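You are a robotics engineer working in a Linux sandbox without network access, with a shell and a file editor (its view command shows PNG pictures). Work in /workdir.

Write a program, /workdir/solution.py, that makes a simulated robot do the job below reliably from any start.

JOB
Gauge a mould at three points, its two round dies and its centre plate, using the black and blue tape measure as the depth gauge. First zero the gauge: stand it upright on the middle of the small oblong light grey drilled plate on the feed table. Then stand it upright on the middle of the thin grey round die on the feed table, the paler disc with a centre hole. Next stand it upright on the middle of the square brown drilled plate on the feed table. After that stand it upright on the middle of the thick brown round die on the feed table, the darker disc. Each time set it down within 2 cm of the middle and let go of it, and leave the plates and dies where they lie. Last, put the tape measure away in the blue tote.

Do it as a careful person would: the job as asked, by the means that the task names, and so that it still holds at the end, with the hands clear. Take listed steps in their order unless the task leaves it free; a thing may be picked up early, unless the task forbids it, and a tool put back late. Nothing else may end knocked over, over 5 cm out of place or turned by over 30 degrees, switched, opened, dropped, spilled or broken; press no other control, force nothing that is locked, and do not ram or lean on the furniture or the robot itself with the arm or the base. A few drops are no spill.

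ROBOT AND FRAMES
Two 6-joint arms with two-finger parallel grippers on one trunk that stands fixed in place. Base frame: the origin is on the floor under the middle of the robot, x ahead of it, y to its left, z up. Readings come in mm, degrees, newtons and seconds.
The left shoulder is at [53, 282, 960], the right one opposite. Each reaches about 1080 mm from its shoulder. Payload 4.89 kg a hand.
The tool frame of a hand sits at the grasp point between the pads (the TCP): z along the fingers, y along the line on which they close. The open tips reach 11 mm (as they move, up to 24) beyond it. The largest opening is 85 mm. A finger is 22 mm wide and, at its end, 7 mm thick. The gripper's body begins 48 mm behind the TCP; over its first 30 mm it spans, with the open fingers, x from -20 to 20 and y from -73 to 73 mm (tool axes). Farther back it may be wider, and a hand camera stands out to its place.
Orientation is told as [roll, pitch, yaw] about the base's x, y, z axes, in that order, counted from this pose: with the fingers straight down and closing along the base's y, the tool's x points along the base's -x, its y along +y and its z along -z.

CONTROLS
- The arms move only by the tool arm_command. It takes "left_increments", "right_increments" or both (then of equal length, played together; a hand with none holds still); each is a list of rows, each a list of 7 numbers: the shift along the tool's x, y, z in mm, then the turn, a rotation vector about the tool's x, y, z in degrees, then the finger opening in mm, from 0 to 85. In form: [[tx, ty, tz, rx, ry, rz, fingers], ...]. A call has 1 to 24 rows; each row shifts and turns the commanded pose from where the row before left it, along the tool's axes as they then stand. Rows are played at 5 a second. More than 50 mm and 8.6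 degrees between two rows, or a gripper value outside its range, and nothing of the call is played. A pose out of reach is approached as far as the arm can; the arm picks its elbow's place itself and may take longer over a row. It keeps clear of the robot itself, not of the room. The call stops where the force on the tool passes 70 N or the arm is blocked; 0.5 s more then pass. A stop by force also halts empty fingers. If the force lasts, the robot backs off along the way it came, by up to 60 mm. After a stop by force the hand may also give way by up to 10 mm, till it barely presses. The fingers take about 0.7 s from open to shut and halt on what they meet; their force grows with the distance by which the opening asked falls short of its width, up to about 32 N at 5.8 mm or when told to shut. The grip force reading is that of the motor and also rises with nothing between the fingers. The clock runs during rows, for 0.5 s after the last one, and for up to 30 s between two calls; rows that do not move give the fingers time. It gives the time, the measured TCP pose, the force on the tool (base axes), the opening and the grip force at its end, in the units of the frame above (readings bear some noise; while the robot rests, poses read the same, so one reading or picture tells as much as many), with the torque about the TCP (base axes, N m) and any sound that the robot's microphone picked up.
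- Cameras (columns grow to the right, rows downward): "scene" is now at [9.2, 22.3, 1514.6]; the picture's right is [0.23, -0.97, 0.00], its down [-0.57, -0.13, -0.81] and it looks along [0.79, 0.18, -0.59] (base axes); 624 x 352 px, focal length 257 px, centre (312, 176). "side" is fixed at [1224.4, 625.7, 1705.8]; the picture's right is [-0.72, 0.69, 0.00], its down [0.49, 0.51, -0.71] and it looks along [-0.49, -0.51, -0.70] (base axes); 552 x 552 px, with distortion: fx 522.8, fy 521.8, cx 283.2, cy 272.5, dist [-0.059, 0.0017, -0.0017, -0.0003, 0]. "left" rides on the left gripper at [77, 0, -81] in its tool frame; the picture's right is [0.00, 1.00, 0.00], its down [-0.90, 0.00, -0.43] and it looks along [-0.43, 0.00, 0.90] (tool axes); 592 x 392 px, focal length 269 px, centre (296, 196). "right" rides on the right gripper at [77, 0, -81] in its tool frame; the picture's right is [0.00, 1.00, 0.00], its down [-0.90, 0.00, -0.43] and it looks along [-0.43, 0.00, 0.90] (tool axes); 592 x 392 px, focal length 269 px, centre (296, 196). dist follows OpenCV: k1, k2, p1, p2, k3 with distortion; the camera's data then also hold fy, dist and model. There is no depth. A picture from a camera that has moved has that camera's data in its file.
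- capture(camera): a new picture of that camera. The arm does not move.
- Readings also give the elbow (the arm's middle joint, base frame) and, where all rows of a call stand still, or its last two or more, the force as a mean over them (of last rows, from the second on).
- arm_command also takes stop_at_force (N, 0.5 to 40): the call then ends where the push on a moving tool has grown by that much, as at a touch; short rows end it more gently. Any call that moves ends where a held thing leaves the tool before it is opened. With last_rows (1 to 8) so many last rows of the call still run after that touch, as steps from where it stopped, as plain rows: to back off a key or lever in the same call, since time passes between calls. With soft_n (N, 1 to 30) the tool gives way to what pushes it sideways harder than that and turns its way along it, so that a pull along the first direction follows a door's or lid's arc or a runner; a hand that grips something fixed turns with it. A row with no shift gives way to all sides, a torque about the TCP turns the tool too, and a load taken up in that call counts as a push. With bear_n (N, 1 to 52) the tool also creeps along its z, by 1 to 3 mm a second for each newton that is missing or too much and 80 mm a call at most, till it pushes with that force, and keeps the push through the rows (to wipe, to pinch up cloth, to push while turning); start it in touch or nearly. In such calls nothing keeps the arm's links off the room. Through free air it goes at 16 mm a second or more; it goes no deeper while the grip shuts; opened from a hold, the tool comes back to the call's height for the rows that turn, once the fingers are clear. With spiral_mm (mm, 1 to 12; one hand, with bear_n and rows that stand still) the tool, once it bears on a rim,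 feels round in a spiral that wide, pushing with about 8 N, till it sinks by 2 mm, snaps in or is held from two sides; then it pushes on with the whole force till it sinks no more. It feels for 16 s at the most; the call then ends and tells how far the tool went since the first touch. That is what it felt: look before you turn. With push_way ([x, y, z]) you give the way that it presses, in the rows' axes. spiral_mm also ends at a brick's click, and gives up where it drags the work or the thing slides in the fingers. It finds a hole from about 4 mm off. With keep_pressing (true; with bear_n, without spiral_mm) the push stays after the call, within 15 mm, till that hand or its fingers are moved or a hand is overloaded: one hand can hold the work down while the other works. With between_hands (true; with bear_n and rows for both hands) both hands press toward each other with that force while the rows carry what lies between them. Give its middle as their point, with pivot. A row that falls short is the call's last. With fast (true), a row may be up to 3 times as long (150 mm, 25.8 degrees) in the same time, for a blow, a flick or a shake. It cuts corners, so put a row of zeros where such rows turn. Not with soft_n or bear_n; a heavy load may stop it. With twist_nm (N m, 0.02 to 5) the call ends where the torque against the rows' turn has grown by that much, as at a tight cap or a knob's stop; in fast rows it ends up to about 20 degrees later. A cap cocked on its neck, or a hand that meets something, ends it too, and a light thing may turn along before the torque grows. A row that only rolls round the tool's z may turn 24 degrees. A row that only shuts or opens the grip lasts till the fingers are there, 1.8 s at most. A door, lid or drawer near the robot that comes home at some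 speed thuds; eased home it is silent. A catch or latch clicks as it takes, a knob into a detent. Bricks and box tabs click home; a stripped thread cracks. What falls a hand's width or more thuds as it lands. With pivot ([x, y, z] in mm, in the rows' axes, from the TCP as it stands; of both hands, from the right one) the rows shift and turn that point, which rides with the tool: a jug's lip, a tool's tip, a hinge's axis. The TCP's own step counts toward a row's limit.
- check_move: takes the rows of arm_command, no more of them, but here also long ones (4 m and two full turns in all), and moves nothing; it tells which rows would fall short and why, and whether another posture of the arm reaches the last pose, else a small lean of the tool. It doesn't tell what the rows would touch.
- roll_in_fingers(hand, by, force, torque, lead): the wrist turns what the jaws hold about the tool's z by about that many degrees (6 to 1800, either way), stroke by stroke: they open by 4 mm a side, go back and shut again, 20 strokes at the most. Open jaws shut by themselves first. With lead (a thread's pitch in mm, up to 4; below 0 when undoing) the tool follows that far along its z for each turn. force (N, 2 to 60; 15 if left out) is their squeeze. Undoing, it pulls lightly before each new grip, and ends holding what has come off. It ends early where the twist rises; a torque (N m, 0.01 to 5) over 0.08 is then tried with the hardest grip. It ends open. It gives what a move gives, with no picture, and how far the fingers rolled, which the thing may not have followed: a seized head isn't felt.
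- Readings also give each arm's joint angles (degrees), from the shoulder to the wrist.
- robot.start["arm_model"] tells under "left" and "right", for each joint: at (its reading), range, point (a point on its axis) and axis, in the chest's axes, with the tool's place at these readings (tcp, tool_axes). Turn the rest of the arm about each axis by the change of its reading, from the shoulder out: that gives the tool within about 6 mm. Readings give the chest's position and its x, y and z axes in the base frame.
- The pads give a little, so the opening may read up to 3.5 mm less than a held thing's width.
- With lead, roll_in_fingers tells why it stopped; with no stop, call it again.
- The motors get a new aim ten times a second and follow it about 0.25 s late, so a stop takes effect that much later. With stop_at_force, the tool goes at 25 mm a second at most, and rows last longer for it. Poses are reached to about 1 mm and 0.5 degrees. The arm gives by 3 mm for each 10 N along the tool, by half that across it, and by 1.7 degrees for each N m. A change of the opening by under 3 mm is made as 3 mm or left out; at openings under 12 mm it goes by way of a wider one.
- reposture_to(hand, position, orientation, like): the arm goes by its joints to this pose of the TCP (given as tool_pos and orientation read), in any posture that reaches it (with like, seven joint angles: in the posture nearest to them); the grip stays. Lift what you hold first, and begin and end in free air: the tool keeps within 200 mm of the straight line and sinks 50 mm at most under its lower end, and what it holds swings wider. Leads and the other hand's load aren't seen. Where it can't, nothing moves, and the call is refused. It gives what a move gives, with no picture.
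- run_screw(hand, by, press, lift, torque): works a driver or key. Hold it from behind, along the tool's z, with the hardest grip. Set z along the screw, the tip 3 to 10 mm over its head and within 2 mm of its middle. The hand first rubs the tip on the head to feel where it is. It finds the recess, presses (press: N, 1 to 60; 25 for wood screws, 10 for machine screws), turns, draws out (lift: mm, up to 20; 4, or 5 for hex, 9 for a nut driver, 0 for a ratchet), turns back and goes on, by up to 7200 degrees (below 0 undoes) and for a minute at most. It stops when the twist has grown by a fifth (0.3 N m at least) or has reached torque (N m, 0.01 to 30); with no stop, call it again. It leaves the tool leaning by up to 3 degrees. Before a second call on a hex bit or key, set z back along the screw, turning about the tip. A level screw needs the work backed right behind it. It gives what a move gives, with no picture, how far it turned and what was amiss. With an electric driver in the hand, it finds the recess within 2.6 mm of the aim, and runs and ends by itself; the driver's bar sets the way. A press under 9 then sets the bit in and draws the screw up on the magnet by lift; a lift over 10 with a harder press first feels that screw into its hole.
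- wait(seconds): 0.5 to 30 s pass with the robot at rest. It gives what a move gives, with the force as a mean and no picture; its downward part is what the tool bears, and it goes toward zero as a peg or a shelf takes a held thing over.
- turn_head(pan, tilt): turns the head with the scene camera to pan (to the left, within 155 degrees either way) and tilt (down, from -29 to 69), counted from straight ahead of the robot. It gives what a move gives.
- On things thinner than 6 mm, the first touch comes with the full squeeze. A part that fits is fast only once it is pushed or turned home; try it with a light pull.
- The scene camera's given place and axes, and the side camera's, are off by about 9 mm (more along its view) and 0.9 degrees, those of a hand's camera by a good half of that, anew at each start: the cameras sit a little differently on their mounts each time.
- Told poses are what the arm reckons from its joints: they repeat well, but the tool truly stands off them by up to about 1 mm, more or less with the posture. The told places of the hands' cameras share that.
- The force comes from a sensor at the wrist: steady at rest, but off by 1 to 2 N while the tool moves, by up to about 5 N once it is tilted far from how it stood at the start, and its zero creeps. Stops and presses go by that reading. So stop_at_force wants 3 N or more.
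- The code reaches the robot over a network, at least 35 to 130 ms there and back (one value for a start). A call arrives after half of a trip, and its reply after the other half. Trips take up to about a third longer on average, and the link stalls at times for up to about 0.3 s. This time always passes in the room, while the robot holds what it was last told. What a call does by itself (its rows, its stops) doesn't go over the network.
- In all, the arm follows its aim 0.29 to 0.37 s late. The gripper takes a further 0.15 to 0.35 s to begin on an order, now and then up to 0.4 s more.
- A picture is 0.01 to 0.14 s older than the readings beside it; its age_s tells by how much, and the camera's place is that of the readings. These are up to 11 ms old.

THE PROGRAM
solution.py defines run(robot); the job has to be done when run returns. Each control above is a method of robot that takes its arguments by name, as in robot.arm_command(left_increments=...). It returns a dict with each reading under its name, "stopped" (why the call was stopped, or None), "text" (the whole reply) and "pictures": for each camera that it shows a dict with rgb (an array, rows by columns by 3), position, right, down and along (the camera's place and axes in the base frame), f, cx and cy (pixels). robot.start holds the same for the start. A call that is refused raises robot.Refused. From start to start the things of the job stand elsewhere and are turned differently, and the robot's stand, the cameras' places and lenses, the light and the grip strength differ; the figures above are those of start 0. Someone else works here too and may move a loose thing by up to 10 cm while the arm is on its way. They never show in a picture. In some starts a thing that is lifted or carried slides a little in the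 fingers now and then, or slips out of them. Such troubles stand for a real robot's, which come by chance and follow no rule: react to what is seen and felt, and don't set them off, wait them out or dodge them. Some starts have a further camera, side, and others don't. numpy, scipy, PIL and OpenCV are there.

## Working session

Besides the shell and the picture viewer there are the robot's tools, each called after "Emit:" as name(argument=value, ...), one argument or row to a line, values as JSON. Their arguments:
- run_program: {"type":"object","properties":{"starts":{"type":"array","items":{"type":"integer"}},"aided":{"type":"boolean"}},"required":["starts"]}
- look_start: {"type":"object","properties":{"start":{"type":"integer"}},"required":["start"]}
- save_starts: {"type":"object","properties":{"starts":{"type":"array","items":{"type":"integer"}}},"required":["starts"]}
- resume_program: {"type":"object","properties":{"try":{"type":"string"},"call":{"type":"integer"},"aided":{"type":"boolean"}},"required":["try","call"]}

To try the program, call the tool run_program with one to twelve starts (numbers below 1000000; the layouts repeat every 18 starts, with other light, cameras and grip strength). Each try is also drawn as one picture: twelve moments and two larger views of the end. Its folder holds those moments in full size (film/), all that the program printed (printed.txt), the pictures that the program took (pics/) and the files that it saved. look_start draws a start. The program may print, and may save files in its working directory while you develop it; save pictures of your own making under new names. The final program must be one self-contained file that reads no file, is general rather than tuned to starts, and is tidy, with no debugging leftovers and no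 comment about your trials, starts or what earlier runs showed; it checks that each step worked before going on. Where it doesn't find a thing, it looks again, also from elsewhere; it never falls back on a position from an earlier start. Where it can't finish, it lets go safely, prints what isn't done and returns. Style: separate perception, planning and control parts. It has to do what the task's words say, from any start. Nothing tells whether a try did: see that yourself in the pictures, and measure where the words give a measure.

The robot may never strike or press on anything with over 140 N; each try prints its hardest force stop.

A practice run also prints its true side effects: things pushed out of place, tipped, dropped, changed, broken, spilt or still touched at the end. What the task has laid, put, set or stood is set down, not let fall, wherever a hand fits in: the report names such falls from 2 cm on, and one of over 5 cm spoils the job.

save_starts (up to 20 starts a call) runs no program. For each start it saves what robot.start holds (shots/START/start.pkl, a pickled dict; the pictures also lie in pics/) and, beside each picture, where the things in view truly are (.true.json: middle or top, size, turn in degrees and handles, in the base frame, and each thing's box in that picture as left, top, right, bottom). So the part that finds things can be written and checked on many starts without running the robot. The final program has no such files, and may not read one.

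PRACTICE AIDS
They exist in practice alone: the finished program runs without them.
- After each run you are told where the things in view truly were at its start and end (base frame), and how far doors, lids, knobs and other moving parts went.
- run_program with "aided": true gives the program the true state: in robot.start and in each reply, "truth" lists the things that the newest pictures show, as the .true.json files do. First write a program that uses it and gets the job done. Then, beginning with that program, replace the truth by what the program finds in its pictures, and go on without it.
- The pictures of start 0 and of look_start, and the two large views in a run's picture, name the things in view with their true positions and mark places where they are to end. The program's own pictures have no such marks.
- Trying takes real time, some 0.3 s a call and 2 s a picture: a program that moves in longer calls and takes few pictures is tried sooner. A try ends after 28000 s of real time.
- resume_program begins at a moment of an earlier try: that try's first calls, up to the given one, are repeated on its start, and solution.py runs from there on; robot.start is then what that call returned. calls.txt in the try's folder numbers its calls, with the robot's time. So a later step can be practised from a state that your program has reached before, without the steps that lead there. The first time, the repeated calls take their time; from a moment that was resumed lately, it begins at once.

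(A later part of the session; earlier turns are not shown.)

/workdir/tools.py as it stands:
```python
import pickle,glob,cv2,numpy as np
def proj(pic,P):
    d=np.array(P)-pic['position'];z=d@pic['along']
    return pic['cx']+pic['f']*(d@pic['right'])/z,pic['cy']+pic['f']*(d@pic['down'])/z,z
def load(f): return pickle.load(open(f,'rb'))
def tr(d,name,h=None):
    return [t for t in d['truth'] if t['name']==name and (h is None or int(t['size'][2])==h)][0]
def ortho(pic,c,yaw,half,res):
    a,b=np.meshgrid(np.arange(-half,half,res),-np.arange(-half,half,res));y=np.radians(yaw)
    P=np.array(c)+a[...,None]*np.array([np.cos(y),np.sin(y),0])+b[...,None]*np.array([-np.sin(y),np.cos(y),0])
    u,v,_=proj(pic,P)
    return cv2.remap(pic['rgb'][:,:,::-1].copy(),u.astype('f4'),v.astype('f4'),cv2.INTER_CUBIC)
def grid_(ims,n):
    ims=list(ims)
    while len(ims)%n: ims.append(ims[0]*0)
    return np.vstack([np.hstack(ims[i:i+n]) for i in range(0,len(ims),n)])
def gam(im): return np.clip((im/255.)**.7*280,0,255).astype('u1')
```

View /workdir/viz/a.png

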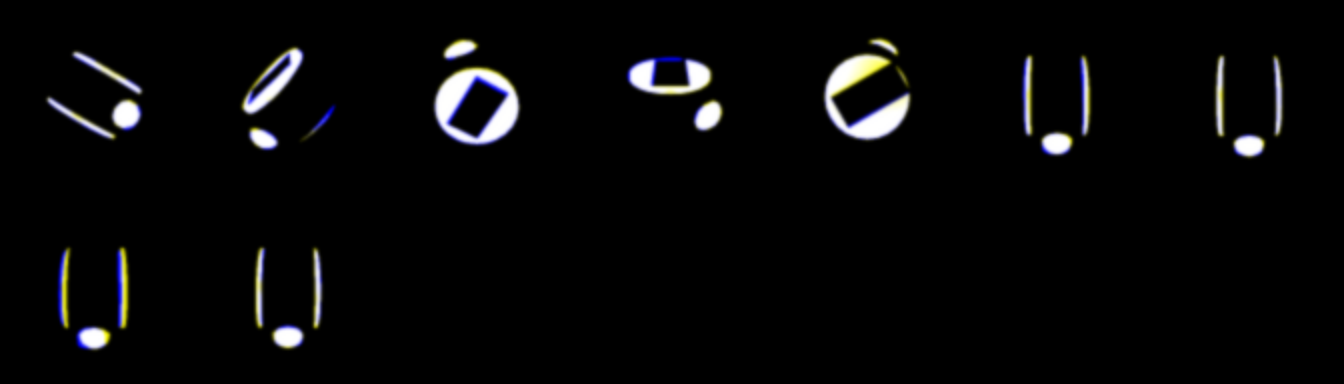

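```bash
cd /workdir && ls && ls src runs && cat src/a_models.py
```

```text
base.py
kin.py
mont.py
pics
plan0.py
runs
shots
solution.py
src
start0
summ.py
t.py
t1.py
t2.py
tapedata.pkl
tools.py
viz
runs:
002_start0
003_start0
003_start1
003_start2
003_start3
003_start4
003_start5
003_start6
003_start7
003_start8
004_start15
005_start0

src:
a_models.py
b_view.py
c_tape.py
"""Gauge a mould with a tape measure: stand it on four parts in turn, then put it in the tote.

The file has five parts: shapes, perception, planning, control and the job itself.
Lengths are in mm, angles in degrees, places in the robot's base frame.
"""
from collections import namedtuple
from dataclasses import dataclass

import cv2
import numpy as np
from scipy.optimize import least_squares
from scipy.spatial.transform import Rotation

# ======================================================================================
# Shapes: the things of the job and the robot's hand
# ======================================================================================

UP = np.array([0.0, 0.0, 1.0])
SIDES = ("right", "left")
BENCH_HEIGHT = 780.0  # first guess at the table top; the cameras measure it


def level(angle):
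    """The level unit vector(s) at this angle from the base's x."""
    angle = np.radians(angle)
    return np.stack([np.cos(angle), np.sin(angle), np.zeros_like(angle)], -1)


def about_z(angle):
    ahead = level(angle)
    return np.column_stack([ahead, np.cross(UP, ahead), UP])


def bearing(vector):
    return np.degrees(np.arctan2(vector[..., 1], vector[..., 0]))


def wrap(angle, period=360.0):
    return (angle + period / 2) % period - period / 2


def ring(count):
    return level(np.arange(count) * 360.0 / count)[:, :2]


def box_corners(xs, ys, zs):
    return np.array([(x, y, z) for x in xs for y in ys for z in zs], float)


def grid(*ranges):
    return np.stack(np.meshgrid(*ranges, indexing="ij"), -1).reshape(-1, len(ranges))


@dataclass(frozen=True)
class Kind:
    """A thing whose top is a rounded rectangle (or a circle), maybe with holes."""
    name: str
    half: tuple      # half length and half width
    corner: float    # corner radius
    height: float
    holes: tuple     # (x, y, radius) of each hole
    period: float    # the turn after which it looks the same; 0 for a disc
    tint: tuple      # weights on log red, green, blue that set it off from the table
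    redness: tuple   # range of log(red / green) of its top, over the table's
    blueness: tuple  # range of its top's blueness, over the table's

    def outline(self):
        """Points along its edges and holes, their normals, and which lie on a hole."""
        inner = np.array(self.half) - self.corner
        points, normals = [], []
        for normal in ring(4 * max(1, round(self.corner / 4.5))) @ about_z(1.0)[:2, :2]:
            points.append(np.sign(normal) * inner + self.corner * normal)
            normals.append(normal)
        if self.corner < 6:
            points, normals = [], []
        for normal in ring(4).round():
            along = normal[::-1]
            length = abs(along @ inner)
            count = int(2 * length / max(7, length / 8))
            for step in np.linspace(-length, length, 2 * count + 1)[1::2]:
                points.append(normal * self.half + step * along)
                normals.append(normal)
        on_hole = [False] * len(points)
        for x, y, radius in self.holes:
            points.extend((x, y) + radius * ring(8))
            normals.extend(-ring(8))
            on_hole += [True] * 8
        return np.array(points), np.array(normals), np.array(on_hole)


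def corner_holes(x, y, radius):
    return tuple((i * x, j * y, radius) for i in (-1, 1) for j in (-1, 1))


GREY, BROWN, BLUE = (1.0, 0.0, 0.0), (2.2, -1.2, 0.0), (-0.6, 0.0, 1.3)
ZERO_PLATE = Kind("light grey plate", (42, 54), 4, 18, corner_holes(27.3, 38, 5.7), 180,
                  GREY, (-0.08, 0.17), (-0.15, 0.25))
THIN_DIE = Kind("thin grey die", (53, 53), 53, 27, ((0, 0, 8.3),), 0,
                GREY, (0.0, 0.155), (-0.2, 0.15))
CENTRE_PLATE = Kind("square brown plate", (61.5, 61.5), 4, 19, corner_holes(40.3, 43.3, 5.5), 180,
                    BROWN, (0.09, 0.35), (-0.25, 0.1))
THICK_DIE = Kind("thick brown die", (47.5, 47.5), 47.5, 39, ((0, 0, 8),), 0,
                 BROWN, (0.12, 0.35), (-0.25, 0.1))
TOTE = Kind("blue tote", (149, 99), 18, 120, (), 180, BLUE, (-0.9, -0.05), (0.35, 2.0))
GAUGE_POINTS = (ZERO_PLATE, THIN_DIE, CENTRE_PLATE, THICK_DIE)
KINDS = GAUGE_POINTS + (TOTE,)
TOTE_FLOOR, TOTE_WALL, TOTE_TAPER = 4.0, 14.0, 14.0


@dataclass
class Thing:
    """A plate, a die or the tote, as it lies on the table."""
    kind: Kind
    centre: np.ndarray  # x, y
    yaw: float

    def to_world(self, points, z):
        flat = points @ about_z(self.yaw)[:2, :2].T + self.centre
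        return np.column_stack([flat, np.full(len(flat), z)])

    def outside(self, points):
        """How far points lie outside its outline, seen from above (below 0 inside)."""
        local = np.abs((points[..., :2] - self.centre) @ about_z(self.yaw)[:2, :2])
        over = local - (np.array(self.kind.half) - self.kind.corner)
        return (np.linalg.norm(np.maximum(over, 0), axis=-1)
                + np.minimum(over.max(-1), 0) - self.kind.corner)

    def hull(self, table):
        rim, normals, on_hole = self.kind.outline()
        rim, normals = rim[~on_hole], normals[~on_hole]
        foot = rim - normals * (TOTE_WALL + TOTE_TAPER - 4) * (self.kind is TOTE)
        return np.vstack([self.to_world(rim, table + self.kind.height), self.to_world(foot, table)])


# The tape measure in its own frame: x towards the hook, y through the case, z up.
TAPE_HALF = np.array([36.0, 16.0, 33.5])
TAPE_CORNERS = box_corners(*[(-h, h) for h in TAPE_HALF])


def tape_parts(disc=(-2.0, 0.0, 26.0, 18.3), case=(33.5, 31.0, 15.0), button=(49.0, 33.0, 9.0, 7.5, 3.5)):
    """Convex pieces of the tape measure, as point sets."""
    def extrude(profile, ys):
        return np.array([(x, y, z) for x, z in profile for y in ys])

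    hub = np.array(disc[:2])
    arch = hub + ring(24)[:13] * case[:2]
    profile = np.vstack([arch, (-36, -33.5), (34, -33.5)])
    out, along = level(button[0])[:2], level(button[0] + 90)[:2]
    dome = [(*(hub + out * (button[1] + rise * button[4] - 2) + along * u * size * button[2]), v * size * button[3])
            for rise, size in ((0, 1.0), (0.8, 0.8), (1.4, 0.35)) for u, v in ring(10)]
    return {
        "case": extrude(profile, (-case[2], case[2])),
        "front": extrude(hub + disc[2] * ring(24), (-disc[3], -case[2])),
        "back": extrude(hub + disc[2] * ring(24), (disc[3], case[2])),
        "label": extrude(hub + box_corners((-19.5, 19.5), (-11.7, 11.7), (0,))[:, :2], (-disc[3],)),
        "clip": extrude(hub + box_corners((-11, 11), (-20, 25), (0,))[:, :2], (disc[3] + 1, disc[3] + 2)),
        "button": np.array(dome)[:, [0, 2, 1]],
        "button way": np.array([out[0], 0, out[1]]),
    }


TAPE_PARTS = tape_parts()


@dataclass
class Tape:
    """The tape measure's pose: its middle, and its own axes as columns."""
    centre: np.ndarray
    axes: np.ndarray

    def to_world(self, points):
        return points @ self.axes.T + self.centre

    def moved(self, change):
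        """Shifted by change[:3] and turned about its middle by change[3:]."""
        turn = Rotation.from_rotvec(change[3:], degrees=True).as_matrix()
        return Tape(self.centre + change[:3], turn @ self.axes)

    @property
    def tilt(self):
        return np.degrees(np.arccos(np.clip(self.axes[2, 2], -1, 1)))

    @property
    def bottom(self):
        return self.centre[2] - np.abs(self.axes[2]) @ TAPE_HALF


def tip_reach(opening):
    """How far the finger tips stand beyond the TCP at this opening."""
    return np.sqrt(57.0 ** 2 - (opening / 2 - 5) ** 2) - 32.5


def finger_hull(opening):
    """Corner points of one finger with its linkage, in the tool frame."""
    tip, inner = tip_reach(opening), opening / 2
    return np.vstack([box_corners((-11, 11), (inner, inner + 9), (tip, tip - 38)),
                      box_corners((-15, 15), (inner, inner + 32), (tip - 45,)),
                      box_corners((-20, 20), (min(inner, 22), 74), (-70,))])
```

```bash
cd /workdir && cat src/b_view.py
```

```text
# ======================================================================================
# Perception
# ======================================================================================

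def corrected(position, axes, mount):
    """A camera's told place and axes, corrected by how it sits on its mount."""
    turn = Rotation.from_rotvec(mount[3:], degrees=True).as_matrix()
    return position + axes @ mount[:3], axes @ turn


def fill_hull(image, pixels, value):
    hull = cv2.convexHull(np.clip(pixels * 16, -1e6, 1e6).round().astype(np.int32))
    cv2.fillConvexPoly(image, hull, value, shift=4)


def grow(mask, pixels):
    size = 2 * int(pixels) + 1
    return cv2.dilate(mask, cv2.getStructuringElement(cv2.MORPH_ELLIPSE, (size, size)))


def sample(image, pixels, border=0.0):
    flat = pixels.reshape(-1, pixels.shape[-2], 2).astype(np.float32)
    values = cv2.remap(image, flat, None, cv2.INTER_LINEAR, borderValue=border)
    return values.reshape(pixels.shape[:-1])


class View:
    """One picture of a hand's camera, with its geometry and colour maps."""

    def __init__(self, picture, side, mount, tcp, tool_axes, opening):
        self.side, self.mount = side, mount
        self.told_position = np.array(picture["position"], float)
        told_axes = np.column_stack([picture[key] for key in ("right", "down", "along")])
        self.told_axes = Rotation.from_matrix(told_axes).as_matrix()
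        self.focal = picture["f"]
        self.middle = np.array([picture["cx"], picture["cy"]]) - 0.5
        self.refresh()

        rgb = np.asarray(picture["rgb"], np.float32)
        self.logs = np.log(cv2.GaussianBlur(rgb, (0, 0), 0.6) + 8)
        self.hand = np.zeros(rgb.shape[:2], np.uint8)
        for mirror in (1, -1):
            finger = (finger_hull(opening) * (1, mirror, 1)) @ tool_axes.T + tcp
            fill_hull(self.hand, self.project(finger), 1)
        self.hand = grow(self.hand, 12)

        red, green, blue = self.logs.transpose(2, 0, 1)
        redness, blueness = red - green, blue - (red + green) / 2
        dull = (np.abs(blueness + 0.1) < 0.25) & (green < np.log(100)) & (self.hand == 0)
        dull |= self.hand > 0 if dull.mean() < 0.1 else False
        self.redness = redness - np.clip(np.median(redness[dull]), -0.04, 0.05)
        self.blueness = blueness - np.median(blueness[dull])
        self.blue = np.clip((self.blueness - 0.15) / 0.25, 0, 1).astype(np.float32)

    def refresh(self):
        self.position, self.axes = corrected(self.told_position, self.told_axes, self.mount)

    def depth(self, points):
        return (points - self.position) @ self.axes[:, 2]

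    def project(self, points):
        local = (points - self.position) @ self.axes
        return local[..., :2] / np.maximum(local[..., 2:], 5) * self.focal + self.middle

    def sight_lines(self, pixels):
        """Directions through pixels, in the camera's own axes."""
        flat = (np.asarray(pixels, float) - self.middle) / self.focal
        return np.concatenate([flat, np.ones_like(flat[..., :1])], -1)

    def on_plane(self, pixels, z):
        rays = self.sight_lines(pixels) @ self.axes.T
        return self.position + rays * ((z - self.position[2]) / np.minimum(rays[..., 2:], -0.2))

    def silhouette(self, points, margin=0):
        """Mask of the convex hull of points, grown by margin mm."""
        mask = np.zeros_like(self.hand)
        depth = self.depth(points)
        if (depth > 30).sum() < 3:
            return mask
        fill_hull(mask, self.project(points[depth > 30]), 1)
        return grow(mask, min(margin * self.focal / max(depth.mean(), 30), 30) + 0.5) if margin else mask


# ---- plates, dies and the tote: found by their outlines ------------------------------

Sighting = namedtuple("Sighting", "thing view pixels points normals match seen")


def outline_candidates(view, kind, top, shade, clear, window, count=4, cell=3.0):
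    """Slide the outline over a top view of the picture; return the best places."""
    points, normals, on_hole = kind.outline()
    pad = int(np.hypot(*kind.half) / cell) + 2
    low, high = window
    size = ((high - low) / cell).astype(int) + 1
    xs, ys = (low[i] + cell * np.arange(-pad, size[i] + pad) for i in (0, 1))
    pixels = view.project(grid(xs, ys, [top]).reshape(len(xs), len(ys), 3))
    flat = cv2.GaussianBlur(sample(shade, pixels), (0, 0), 0.7)
    visible = cv2.erode((sample(clear, pixels) > 0.99).astype(np.float32), np.ones((5, 5)))
    slope = np.stack(np.gradient(flat), -1)
    steepness = np.linalg.norm(slope, axis=-1) + 1e-6
    strength = np.clip((steepness - 0.025) / 0.07, 0, 1) * visible
    answers = [cv2.dilate((strength * np.maximum(-slope @ way / steepness, 0) ** 4).astype(np.float32),
                          np.ones((2, 2))) - 0.45 * visible for way in ring(24)]
    weights = np.where(on_hole, 0.8, 1.0)
    best, best_yaw = np.full(size, -np.inf), np.zeros(size)
    for yaw in np.arange(0, kind.period or 1, 3 if kind is TOTE else 6):
        offsets = (points @ about_z(yaw)[:2, :2].T / cell).round().astype(int) + pad
        ways = ((bearing(normals) + yaw) / 15).round().astype(int) % 24
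        score = np.zeros(size, np.float32)
        for (i, j), way, weight in zip(offsets, ways, weights):
            score += weight * answers[way][i:i + size[0], j:j + size[1]]
        best_yaw[score > best] = yaw
        best = np.maximum(best, score)
    found = []
    for _ in range(count):
        i, j = np.unravel_index(best.argmax(), best.shape)
        if best[i, j] < 0.03 * weights.sum():
            break
        found.append(Thing(kind, low + cell * np.array([i - 0.5, j - 0.5]), best_yaw[i, j]))
        best[max(i - 8, 0):i + 9, max(j - 8, 0):j + 9] = -np.inf
    return found


def trace_outline(view, thing, top, shade, clear):
    """Pull a roughly placed outline onto the picture's edges."""
    kind = thing.kind
    points, normals, on_hole = kind.outline()
    pixel = view.depth(np.append(thing.centre, top)) / view.focal
    slack = 1.2 * pixel + (2.5 if kind is TOTE else 0.7)
    for reach in (7.0, 5.0, 3.5):
        steps = np.arange(-reach - 2 * pixel, reach + 2.1 * pixel, pixel / 2)
        world = thing.to_world(points, top)
        ways = normals @ about_z(thing.yaw)[:, :2].T
        pixels = view.project(world[:, None] + steps[:, None] * ways[:, None])
        visible = sample(clear, pixels).min(1) > 0.99
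        profile = sample(shade, pixels)
        drop = np.maximum(profile[:, :-6] - profile[:, 6:], 0)
        places = steps[3:-3]
        peak = places[(drop * np.exp(-0.3 * (places / reach) ** 2)).argmax(1)]
        near = drop ** 3 * (np.abs(places - peak[:, None]) <= 1.1 * pixel) + 1e-12
        offset = (near * places).sum(1) / near.sum(1)
        sharp = visible & (drop.max(1) > 0.12)
        if sharp.sum() < 8:
            return None
        lever = (points[:, 0] * normals[:, 1] - points[:, 1] * normals[:, 0]) * np.pi / 180
        slopes = np.column_stack([ways[:, :2], lever * bool(kind.period)])
        change, miss = np.zeros(3), np.zeros(len(points))
        for _ in range(6):
            weighted = slopes * (sharp / (1 + (miss / slack) ** 2) ** 2)[:, None]
            change = np.linalg.solve(weighted.T @ slopes + 0.02 * np.eye(3), weighted.T @ offset)
            miss = offset - slopes @ change
        thing = Thing(kind, thing.centre + change[:2], thing.yaw + change[2])
    good = sharp & (np.abs(miss) < slack)
    firm = np.linalg.eigvalsh(normals[good].T @ normals[good])[0] > 2
    holes_agree = (visible & on_hole).sum() < 6 or good[visible & on_hole].mean() > 0.45
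    if not (firm and holes_agree):
        return None
    edges = view.project(world + offset[:, None] * ways)
    arms = thing.to_world(points, top)[:, :2] - thing.centre
    return Sighting(thing, view, edges[good], arms[good], ways[good, :2],
                    good.sum() / visible.sum(), good.mean())


def has_its_colour(view, thing, top, clear):
    points, normals, on_hole = thing.kind.outline()
    pixels = view.project(thing.to_world((points - 6 * normals)[~on_hole], top))[None]
    visible = sample(clear, pixels) > 0.99
    if visible.sum() < 4:
        return False
    return all(low < np.median(sample(colour, pixels)[visible]) < high for colour, (low, high)
               in ((view.redness, thing.kind.redness), (view.blueness, thing.kind.blueness)))


def find_thing(view, kind, table, covered, last=None):
    """The best sighting of this kind in a view, or None. Looks first where it last lay."""
    top = table + kind.height
    shade = view.logs @ np.array(kind.tint, np.float32)
    clear = ((view.hand == 0) & (covered == 0)).astype(np.float32)

    def best_of(guesses, match, seen):
        if kind.period and kind.half[0] == kind.half[1]:
            guesses += [Thing(kind, guess.centre, guess.yaw + 90) for guess in guesses]
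        traced = [trace_outline(view, guess, top, shade, clear) for guess in guesses]
        traced = [s for s in traced if s and s.match > match and s.seen > seen
                  and has_its_colour(view, s.thing, top, clear)]
        return max(traced, key=lambda s: s.match + s.seen, default=None)

    if last is None:
        rows, columns = clear.shape
        corners = view.on_plane([(0, 0), (columns, 0), (0, rows), (columns, rows)], top)[:, :2]
        window = (np.maximum(corners.min(0), (250, -700)), np.minimum(corners.max(0), (1200, 700)))
        if (window[0] >= window[1]).any():
            return None
        return best_of(outline_candidates(view, kind, top, shade, clear, window), 0.7, 0.5)
    if not view.silhouette(last.hull(table), 60).any():
        return None
    window = (last.centre - 130, last.centre + 130)
    return (best_of([last], 0.75, 0.2)
            or best_of(outline_candidates(view, kind, top, shade, clear, window), 0.7, 0.3))


def calibrate(records, mounts, table):
    """Refine the cameras' mounts (in place) and the table's height from all sightings.

    records holds, for each thing and each place it has lain in, the list of its sightings.
    """
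    sightings = [(i, s) for i, record in enumerate(records) for s in record]

    def column(value):
        return np.concatenate([np.repeat([value(i, s)], len(s.points), 0) for i, s in sightings])

    owner = column(lambda i, s: i)
    hand = column(lambda i, s: SIDES.index(s.view.side))
    position = column(lambda i, s: s.view.told_position)
    axes = column(lambda i, s: s.view.told_axes)
    height = column(lambda i, s: s.thing.kind.height)
    weight = column(lambda i, s: 0.15 if s.thing.kind is TOTE else 0.5)
    lines = np.vstack([s.view.sight_lines(s.pixels) for _, s in sightings])
    points = np.vstack([s.points for _, s in sightings])
    normals = np.vstack([s.normals for _, s in sightings])
    places = np.ravel([record[-1].thing.centre for record in records])
    prior = np.concatenate([np.zeros(12), [BENCH_HEIGHT], places])
    spread = np.concatenate([np.tile([3, 3, 3, 0.4, 0.4, 0.4], 2), [2], np.full(places.size, 100)])

    def misses(values):
        mount, place = values[:12].reshape(2, 6), values[13:].reshape(-1, 2)[owner]
        turns = Rotation.from_rotvec(mount[:, 3:], degrees=True).as_matrix()
        rays = np.einsum("nij,nj->ni", axes, np.einsum("nij,nj->ni", turns[hand], lines))
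        eyes = position + np.einsum("nij,nj->ni", axes, mount[hand, :3])
        hits = eyes + rays * ((values[12] + height - eyes[:, 2]) / rays[:, 2])[:, None]
        off = ((hits[:, :2] - place - points) * normals).sum(1) * weight
        return np.concatenate([off / (1 + off ** 2) ** 0.25, (values - prior) / spread])

    start = np.concatenate([*(mounts[side] for side in SIDES), [table], places])
    values = least_squares(misses, start, method="lm", xtol=1e-5, ftol=1e-4).x
    for side, mount in zip(SIDES, values[:12].reshape(2, 6)):
        mounts[side][:] = mount
    return values[12], values[13:].reshape(-1, 2)
```

```bash
cd /workdir && cat src/c_tape.py && cat t1.py t2.py
```

```text
# ---- the tape measure: found by drawing its blue parts and comparing ------------------

class Patch:
    """The part of a view round one place, at a fixed scale, to match the tape measure in."""
    SIZE, SCALE, FINE = 96, 1.4, 3  # cells a side, mm a cell, drawing cells to a cell

    def __init__(self, view, centre, backdrop):
        self.view = view
        self.zoom = max(view.depth(centre), 40) / view.focal / self.SCALE
        self.origin = view.project(centre) - (self.SIZE - 1) / 2 / self.zoom
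        cells = np.arange(self.SIZE)
        pixels = grid(cells, cells)[:, ::-1].reshape(self.SIZE, self.SIZE, 2) / self.zoom + self.origin
        blue = cv2.GaussianBlur(view.blue, (0, 0), 0.5 / self.zoom) if self.zoom < 0.7 else view.blue
        self.blue = sample(blue, pixels)
        self.backdrop = sample(backdrop[0], pixels)
        self.weight = sample(backdrop[1], pixels)
        self.haze = 0.7 * max(self.zoom, 1)

    def draw(self, tape):
        """How blue each cell would be with the tape measure in this pose."""
        size = self.SIZE * self.FINE
        canvas = np.zeros((size, size, 2), np.uint8)
        eye = (self.view.position - tape.centre) @ tape.axes
        face = TAPE_PARTS["case"][:, 1].max()
        way = TAPE_PARTS["button way"]
        in_front = {"front": eye[1] < -face, "back": eye[1] > face,
                    "button": eye @ way > TAPE_PARTS["button"].mean(0) @ way}
        order = [part for part, front in in_front.items() if not front] + ["case"]
        order += [part for part, front in in_front.items() if front]
        order += ["label"] * bool(eye[1] < -face - 3) + ["clip"] * bool(eye[1] > face + 3)
        for part in order:
            pixels = self.view.project(tape.to_world(TAPE_PARTS[part]))
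            cells = ((pixels - self.origin) * self.zoom + 0.5) * self.FINE - 0.5
            fill_hull(canvas, cells, (255 * (part in in_front), 255))
        canvas = cv2.resize(canvas, (self.SIZE, self.SIZE), interpolation=cv2.INTER_AREA)
        blue, cover = cv2.GaussianBlur(canvas.astype(np.float32) / 255, (0, 0), self.haze).transpose(2, 0, 1)
        return blue + (1 - cover) * self.backdrop

    def misses(self, tape, blur=0.0):
        miss = (self.draw(tape) - self.blue) * self.weight
        return (cv2.GaussianBlur(miss, (0, 0), blur) if blur else miss).ravel()


def tape_match(patches, tape):
    """1 where the drawn tape measure explains the pictures fully, 0 or less where not at all."""
    miss = unexplained = drawn = 0.0
    for patch in patches:
        expected = patch.draw(tape)
        miss += (((expected - patch.blue) * patch.weight) ** 2).sum()
        unexplained += (((patch.backdrop - patch.blue) * patch.weight) ** 2).sum()
        drawn += (((patch.backdrop - expected) * patch.weight) ** 2).sum()
    return 1 - miss / (unexplained + drawn + 5)


SLIDING = np.eye(6)[[0, 1, 5]]  # the ways in which it can move while it rests on a level top
ANY_WAY = np.eye(6)


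def fit_tape(patches, tape, freedom, blurs=(3.0, 1.5, 0.0)):
    """Refine a pose by damped Gauss-Newton steps, from blurred to sharp."""
    steps = freedom * (1, 1, 1, 2.5, 2.5, 2.5)

    def misses(pose, blur):
        return np.concatenate([patch.misses(pose, blur) for patch in patches])

    for blur in blurs:
        miss = misses(tape, blur)
        for _ in range(5):
            slopes = np.column_stack([misses(tape.moved(step), blur) - miss for step in steps])
            normal = slopes.T @ slopes
            normal += (0.003 * np.trace(normal) / len(steps) + 1e-6) * np.eye(len(steps))
            change = np.clip(-np.linalg.solve(normal, slopes.T @ miss), -6, 6)
            tries = [tape.moved(gain * change @ steps) for gain in (1.0, 2.0)]
            better, new_miss = min(((t, misses(t, blur)) for t in tries), key=lambda p: p[1] @ p[1])
            gain = 1 - (new_miss @ new_miss) / (miss @ miss + 1e-9)
            if gain > 0:
                tape, miss = better, new_miss
            if gain < 0.01:
                break
    return tape


def resting_axes():
    """The tape measure's axes when it rests on each of its six sides, upright first."""
    turns = [(0, 0, 0), (90, 0, 0), (-90, 0, 0), (0, 90, 0), (0, -90, 0), (180, 0, 0)]
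    return Rotation.from_rotvec(turns, degrees=True).as_matrix()


def squared_up(axes):
    """The nearest axes with one of them plumb, and by how many degrees they differ."""
    axis = np.abs(axes[2]).argmax()
    plumb = axes[:, axis] * np.sign(axes[2, axis])
    turn = Rotation.align_vectors([UP], [plumb])[0]
    return turn.as_matrix() @ axes, np.degrees(turn.magnitude())


def tape_guesses(patches, centre, count=8):
    """Poses near centre that roughly explain the patches: each side down, at each turn."""
    scored = []
    for rest in resting_axes():
        best = []
        for yaw in np.arange(0, 360, 20.0):
            tape = Tape(centre, about_z(yaw) @ rest)
            patch = patches[0]
            drawn = cv2.GaussianBlur((patch.draw(tape) - patch.backdrop) * patch.weight, (0, 0), 1.5)
            seen = cv2.GaussianBlur((patch.blue - patch.backdrop) * patch.weight, (0, 0), 1.5)
            misses = cv2.matchTemplate(np.pad(seen, 20), drawn, cv2.TM_SQDIFF)
            shift = (np.array(cv2.minMaxLoc(misses)[2]) - 20) / patch.zoom
            place = patch.view.on_plane(patch.view.project(centre) + shift, centre[2])
            tape = Tape(place, tape.axes)
            best.append((sum((p.misses(tape, 2.0) ** 2).sum() for p in patches), len(best), tape))
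        scored += sorted(best)[:3]
    return [tape for _, _, tape in sorted(scored, key=lambda item: item[0])[:count]]


def odd_spots(view, backdrop, z):
    """Places at height z where a view shows blue, or lacks it, as a tape measure would make it."""
    odd = (np.abs(view.blue - backdrop[0]) * backdrop[1] > 0.5).astype(np.uint8)
    pixel = max(view.position[2] - z, 60) / view.focal
    count, labels = cv2.connectedComponents(grow(odd, min(15 / pixel, 30)))
    spots = []
    for label in range(1, count):
        rows, columns = np.nonzero((labels == label) & (odd > 0))
        places = view.on_plane(np.column_stack([columns, rows]), z)
        area = len(rows) * (view.depth(places.mean(0)) / view.focal) ** 2
        if 80 < area < 7000 and np.ptp(places, axis=0).max() < 150:
            spots.append((area, (places.min(0) + places.max(0)) / 2))
    return [place for _, place in sorted(spots, key=lambda spot: -spot[0])]
import sys,time
from tools import *
exec(open('src/a_models.py').read()+open('src/b_view.py').read()+open('src/c_tape.py').read())
NAMES={ZERO_PLATE:('drilled plate',18),THIN_DIE:('round die',27),CENTRE_PLATE:('drilled plate',19),THICK_DIE:('round die',39),TOTE:('dispatch tote',120)}
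def ttape(t):
    return Tape(np.array(t['centre'])+[0,0,.4],about_z(t['yaw']))
def process(run,verbose=True):
    fs=sorted(glob.glob(run+'/snap*'),key=lambda f:(('right' in f.split('/')[-1]) and 1 or (0 if 'survey' in f else 2),f))
    mounts={s:np.zeros(6) for s in SIDES};table=780;rec={};last={};T={};errs=[];miss=[];views=[];tt=0
    for f in fs:
        d=load(f);side=f.split('/')[-1].split('_')[1]
        for t in d['truth']:
            if 'size' in t:T[t['name'],int(t['size'][2])]=t
        v=View(d['pic'],side,mounts[side],d['p'],d['R'],d['width']);views.append((v,d,f))
        cov=v.silhouette(ttape(T['tape measure',67]).to_world(TAPE_CORNERS),3) if ('tape measure',67) in T else v.hand*0
        t0=time.time()
        for k in KINDS:
            s=find_thing(v,k,table,cov,last.get(k))
            t=T.get(NAMES[k])
            if s:
                e=s.thing.centre-t['centre'][:2];errs.append((np.hypot(*e),k.name,f[-20:],round(s.match,2),round(s.seen,2)))
                if np.hypot(*e)<25: rec.setdefault(k,[]).append(s);last[k]=s.thing
            elif t:
                px=v.project(Thing(k,np.array(t['centre'][:2]),t['yaw']).to_world(k.outline()[0],780+k.height))
                vis=(sample(((v.hand==0)&(cov==0)).astype('f4'),px[None])>.99).mean()
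                if vis>.45: miss.append((k.name,f[-20:],round(vis,2)))
        if rec:
            table,th=calibrate(list(rec.values()),mounts,table)
            for k,c in zip(rec,th):last[k]=Thing(k,c,last[k].yaw)
        tt+=time.time()-t0
    for v,_,_ in views:v.refresh()
    if verbose:
        print(run,'n',len(errs),'med %.1f'%np.median([e[0] for e in errs]),'table %.1f'%table,{s:m.round(1).tolist() for s,m in mounts.items()},'t/view %.2f'%(tt/len(fs)))
        print('  final',[(last[k].centre-T[NAMES[k]]['centre'][:2]).round(1).tolist() for k in last])
        print('  worst',[(round(float(e[0]),1),*map(str,e[1:])) for e in sorted(errs)[-2:]]);print('  miss',[(a,b,float(c)) for a,b,c in miss[:4]],len(miss))
    return views,table,last
if __name__=='__main__':
    for r in sys.argv[1:]: process(r)
from t1 import *
import t1
from scipy.optimize import minimize
def backdrop(v,tote,table):
    w=(v.hand==0).astype('f4');b=np.zeros_like(w)
    if tote is not None:
        m=v.silhouette(tote.hull(table));b=m.astype('f4');w*=grow(m,4)==1-grow(1-m,4)
    return b,w
data=[]
for run in ['runs/002_start0','runs/005_start0']+[f'runs/003_start{i}' for i in (2,3,5,8)]:
    views,table,last=process(run,False)
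    for v,d,f in views:
        tag=f.split('_',4)[-1]
        if not any(k in tag for k in('tape_','lying','erected','pre','low0','low2')):continue
        t=tr(d,'tape measure');A=about_z(t['yaw'])
        if 'lyingB' in tag: A=A@resting_axes()[1]
        elif 'lying' in tag: A=A@resting_axes()[2]
        tp=Tape(np.array(t['centre'])+[0,0,table-780+.3],A)
        data.append((Patch(v,tp.centre,backdrop(v,last.get(TOTE),table)),tp,f))
pickle.dump([(p,t,f) for p,t,f in data],open('tapedata.pkl','wb'))
print(len(data),np.percentile([tape_match([p],t) for p,t,f in data],[0,10,50,90]))
sel=data[:29]+data[29::2]
def setp(x): t1.TAPE_PARTS.update(tape_parts(tuple(x[:4]),tuple(x[4:7]),tuple(x[7:])))
def res(x):
    setp(x);return np.concatenate([p.misses(t,1.0)[::2] for p,t,f in sel])
x=np.array([-2,0,26,18.3,33.5,31,15,49,33,9,7.5,3.5])
for it in range(8):
    r=res(x);J=np.column_stack([(res(x+.6*e)-res(x-.6*e))/1.2 for e in np.eye(12)])
    x=x-np.linalg.solve(J.T@J+3*np.eye(12),J.T@r)
print(x.round(1).tolist(),r@r);setp(x)
print(np.percentile([tape_match([p],t) for p,t,f in data],[0,10,50,90]))
ims=[]
for p,t,f in data[::7][:14]:
    ims.append(cv2.resize((np.dstack([p.blue,p.draw(t),p.draw(t)])*p.weight[...,None]*255).astype('u1'),None,fx=2,fy=2))
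cv2.imwrite('viz/a.png',grid_(ims,7))
```

```bash
cd /workdir && cat base.py plan0.py tools.py
```

```text
import numpy as np, pickle
from scipy.spatial.transform import Rotation as Rot
UP=np.array([0,0,1.])
R0=np.diag([-1.,1,-1])
def hand_axes(heading,lean):
    h=np.array([np.cos(np.radians(heading)),np.sin(np.radians(heading)),0.])
    s,c=np.sin(np.radians(lean)),np.cos(np.radians(lean))
    z=s*h-c*UP; x=c*h+s*UP
    return np.column_stack([x,np.cross(z,x),z])
class Hand:
    def __init__(s,robot,side):
        s.robot=robot;s.side=side;s.take(robot.start);s.opening=85;s.heading=180.;s.lean=0.;s.n=0
    def take(s,r):
        s.last=r
        s.p=np.array(r[s.side+'_tool_pos'])
        s.R=Rot.from_euler('xyz',r[s.side+'_orientation'],degrees=True).as_matrix()@R0
    def rows(s,poses):
        p,R=s.p,s.R;out=[]
        for q,Q in poses:
            out.append([*(R.T@(q-p)),*np.degrees(Rot.from_matrix(R.T@Q).as_rotvec()),s.opening])
            p,R=q,Q
        return [[float(v) for v in r] for r in out]
    def go(s,p,heading=None,lean=None,step=40,turn=7,**kw):
        p=np.array(p,float)
        heading=s.heading if heading is None else heading
        lean=s.lean if lean is None else lean
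        n=int(max(1,np.ceil(np.linalg.norm(p-s.p)/step),np.ceil(np.hypot(heading-s.heading,lean-s.lean)/turn)))
        poses=[(s.p+(p-s.p)*t,hand_axes(s.heading+(heading-s.heading)*t,s.lean+(lean-s.lean)*t)) for t in np.arange(1,n+1)/n]
        for i in range(0,n,24):
            r=s.robot.arm_command(**{s.side+'_increments':s.rows(poses[i:i+24])},**kw);s.take(r)
            if r['stopped']: print('STOPPED',r['stopped']);break
        s.heading,s.lean=heading,lean
        print(s.side,'go',p.round(1),heading,lean,'err',(s.p-p).round(1),np.degrees(Rot.from_matrix(s.R.T@hand_axes(heading,lean)).as_rotvec()).round(1),r[s.side+'_joint angles'],r[s.side+'_contact_force'],r[s.side+'_width'],r['time_s'])
        return r
    def grip(s,w,n=1):
        s.opening=w
        r=s.robot.arm_command(**{s.side+'_increments':[[0,0,0,0,0,0,w]]*n});s.take(r)
        print('grip',w,r[s.side+'_width'],r[s.side+'_grasp_force'],r[s.side+'_contact_force'],r['time_s'],r['stopped'])
        return r
    def snap(s,tag):
        r=s.robot.capture(camera=s.side)
        s.n+=1
        pickle.dump(dict(pic=r['pictures'][s.side],truth=r.get('truth'),p=s.p,R=s.R,tag=tag,width=s.last[s.side+'_width']),open(f'snap_{s.side}_{s.n:03d}_{tag}.pkl','wb'))
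        return r
def axes_v(heading,lean):
    a,l=np.broadcast_arrays(np.radians(heading),np.radians(lean))
    h=np.stack([np.cos(a),np.sin(a),0*a],-1)
    s,c=np.sin(l)[...,None],np.cos(l)[...,None]
    z=s*h-c*UP;x=c*h+s*UP
    return x,np.cross(z,x),z
def ik(side,p,heading,lean):
    sg=1 if side=='right' else -1
    B=np.array([60,-420*sg,960.])
    x,y,z=axes_v(heading,lean)
    W=p-242*z-B
    az=np.arctan2(W[...,1],W[...,0])-sg*np.arcsin(np.clip(134/np.hypot(W[...,0],W[...,1]),-1,1))
    u=np.stack([np.cos(az),np.sin(az),0*az],-1);n=np.cross(UP,u)
    a=np.cross(z,n);sw=np.linalg.norm(a,axis=-1);a=a/sw[...,None]
    V=W-100*a
    st=np.hypot((V*u).sum(-1),V[...,2])
    roll=np.degrees(np.arctan2((a*y).sum(-1),-(a*x).sum(-1)))
    return st,roll,sw,V[...,2]+960
def cost(side,p,heading,lean):
    c=0
    for dz in (0,100):
        st,roll,sw,zz=ik(side,p+dz*UP,heading,lean)
        c=c+np.where((st>812)|(abs(roll)>168)|(sw<.5),1e3,0)+(np.maximum(st-760,0)/25)**2+(np.maximum(abs(roll)-150,0)/15)**2
    return c+((lean-20)/15)**2
H=np.arange(0,360,5.);LE=np.arange(0,51,5.)
def plan(c,yaw,sites):
    togo=np.zeros(len(H))
    for k in range(len(sites)-1,0,-1):
        best=np.full(len(H),1e9)
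        for side in('left','right'):
            a=cost(side,sites[k-1],H[None],LE[:,None]);b=(cost(side,sites[k],H[None],LE[:,None])+togo).min(1)
            b=b+(np.maximum(LE-20,0) if k==len(sites)-1 else 8*(side=="left"))
            best=np.minimum(best,(a+b[:,None]).min(0))
        togo=np.minimum(best,np.roll(best,len(H)//2))
    opts=[]
    for side in('left','right'):
        for h0 in (yaw%360,(yaw+180)%360):
            t=cost(side,c,h0,LE[:,None])+cost(side,sites[0],H[None],LE[:,None])+togo
            r0=ik(side,c,h0,LE[:,None])[1];r1=ik(side,sites[0],H[None],LE[:,None])[1]
            t=t+(0 if side=="right" or len(sites)==1 else 8)+abs(r0-r1)/60+(np.maximum(LE-20,0)[:,None] if len(sites)==1 else 0)
            i,j=np.unravel_index(t.argmin(),t.shape);opts.append((t[i,j],side,h0,H[j],LE[i]))
    return min(opts)
def unwrap(side,p,heading,lean):
    roll=ik(side,np.array(p,float),heading,lean)[1]
    sg=1 if side=='right' else -1
    az=np.degrees(np.arctan2(p[1]+420*sg,p[0]-60))-8*sg
    ref=az+180-roll
    return float(heading+360*np.round((ref-heading)/360))
import pickle,glob,cv2,numpy as np
def proj(pic,P):
    d=np.array(P)-pic['position'];z=d@pic['along']
    return pic['cx']+pic['f']*(d@pic['right'])/z,pic['cy']+pic['f']*(d@pic['down'])/z,z
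def load(f): return pickle.load(open(f,'rb'))
def tr(d,name,h=None):
    return [t for t in d['truth'] if t['name']==name and (h is None or int(t['size'][2])==h)][0]
def ortho(pic,c,yaw,half,res):
    a,b=np.meshgrid(np.arange(-half,half,res),-np.arange(-half,half,res));y=np.radians(yaw)
    P=np.array(c)+a[...,None]*np.array([np.cos(y),np.sin(y),0])+b[...,None]*np.array([-np.sin(y),np.cos(y),0])
    u,v,_=proj(pic,P)
    return cv2.remap(pic['rgb'][:,:,::-1].copy(),u.astype('f4'),v.astype('f4'),cv2.INTER_CUBIC)
def grid_(ims,n):
    ims=list(ims)
    while len(ims)%n: ims.append(ims[0]*0)
    return np.vstack([np.hstack(ims[i:i+n]) for i in range(0,len(ims),n)])
def gam(im): return np.clip((im/255.)**.7*280,0,255).astype('u1')
```

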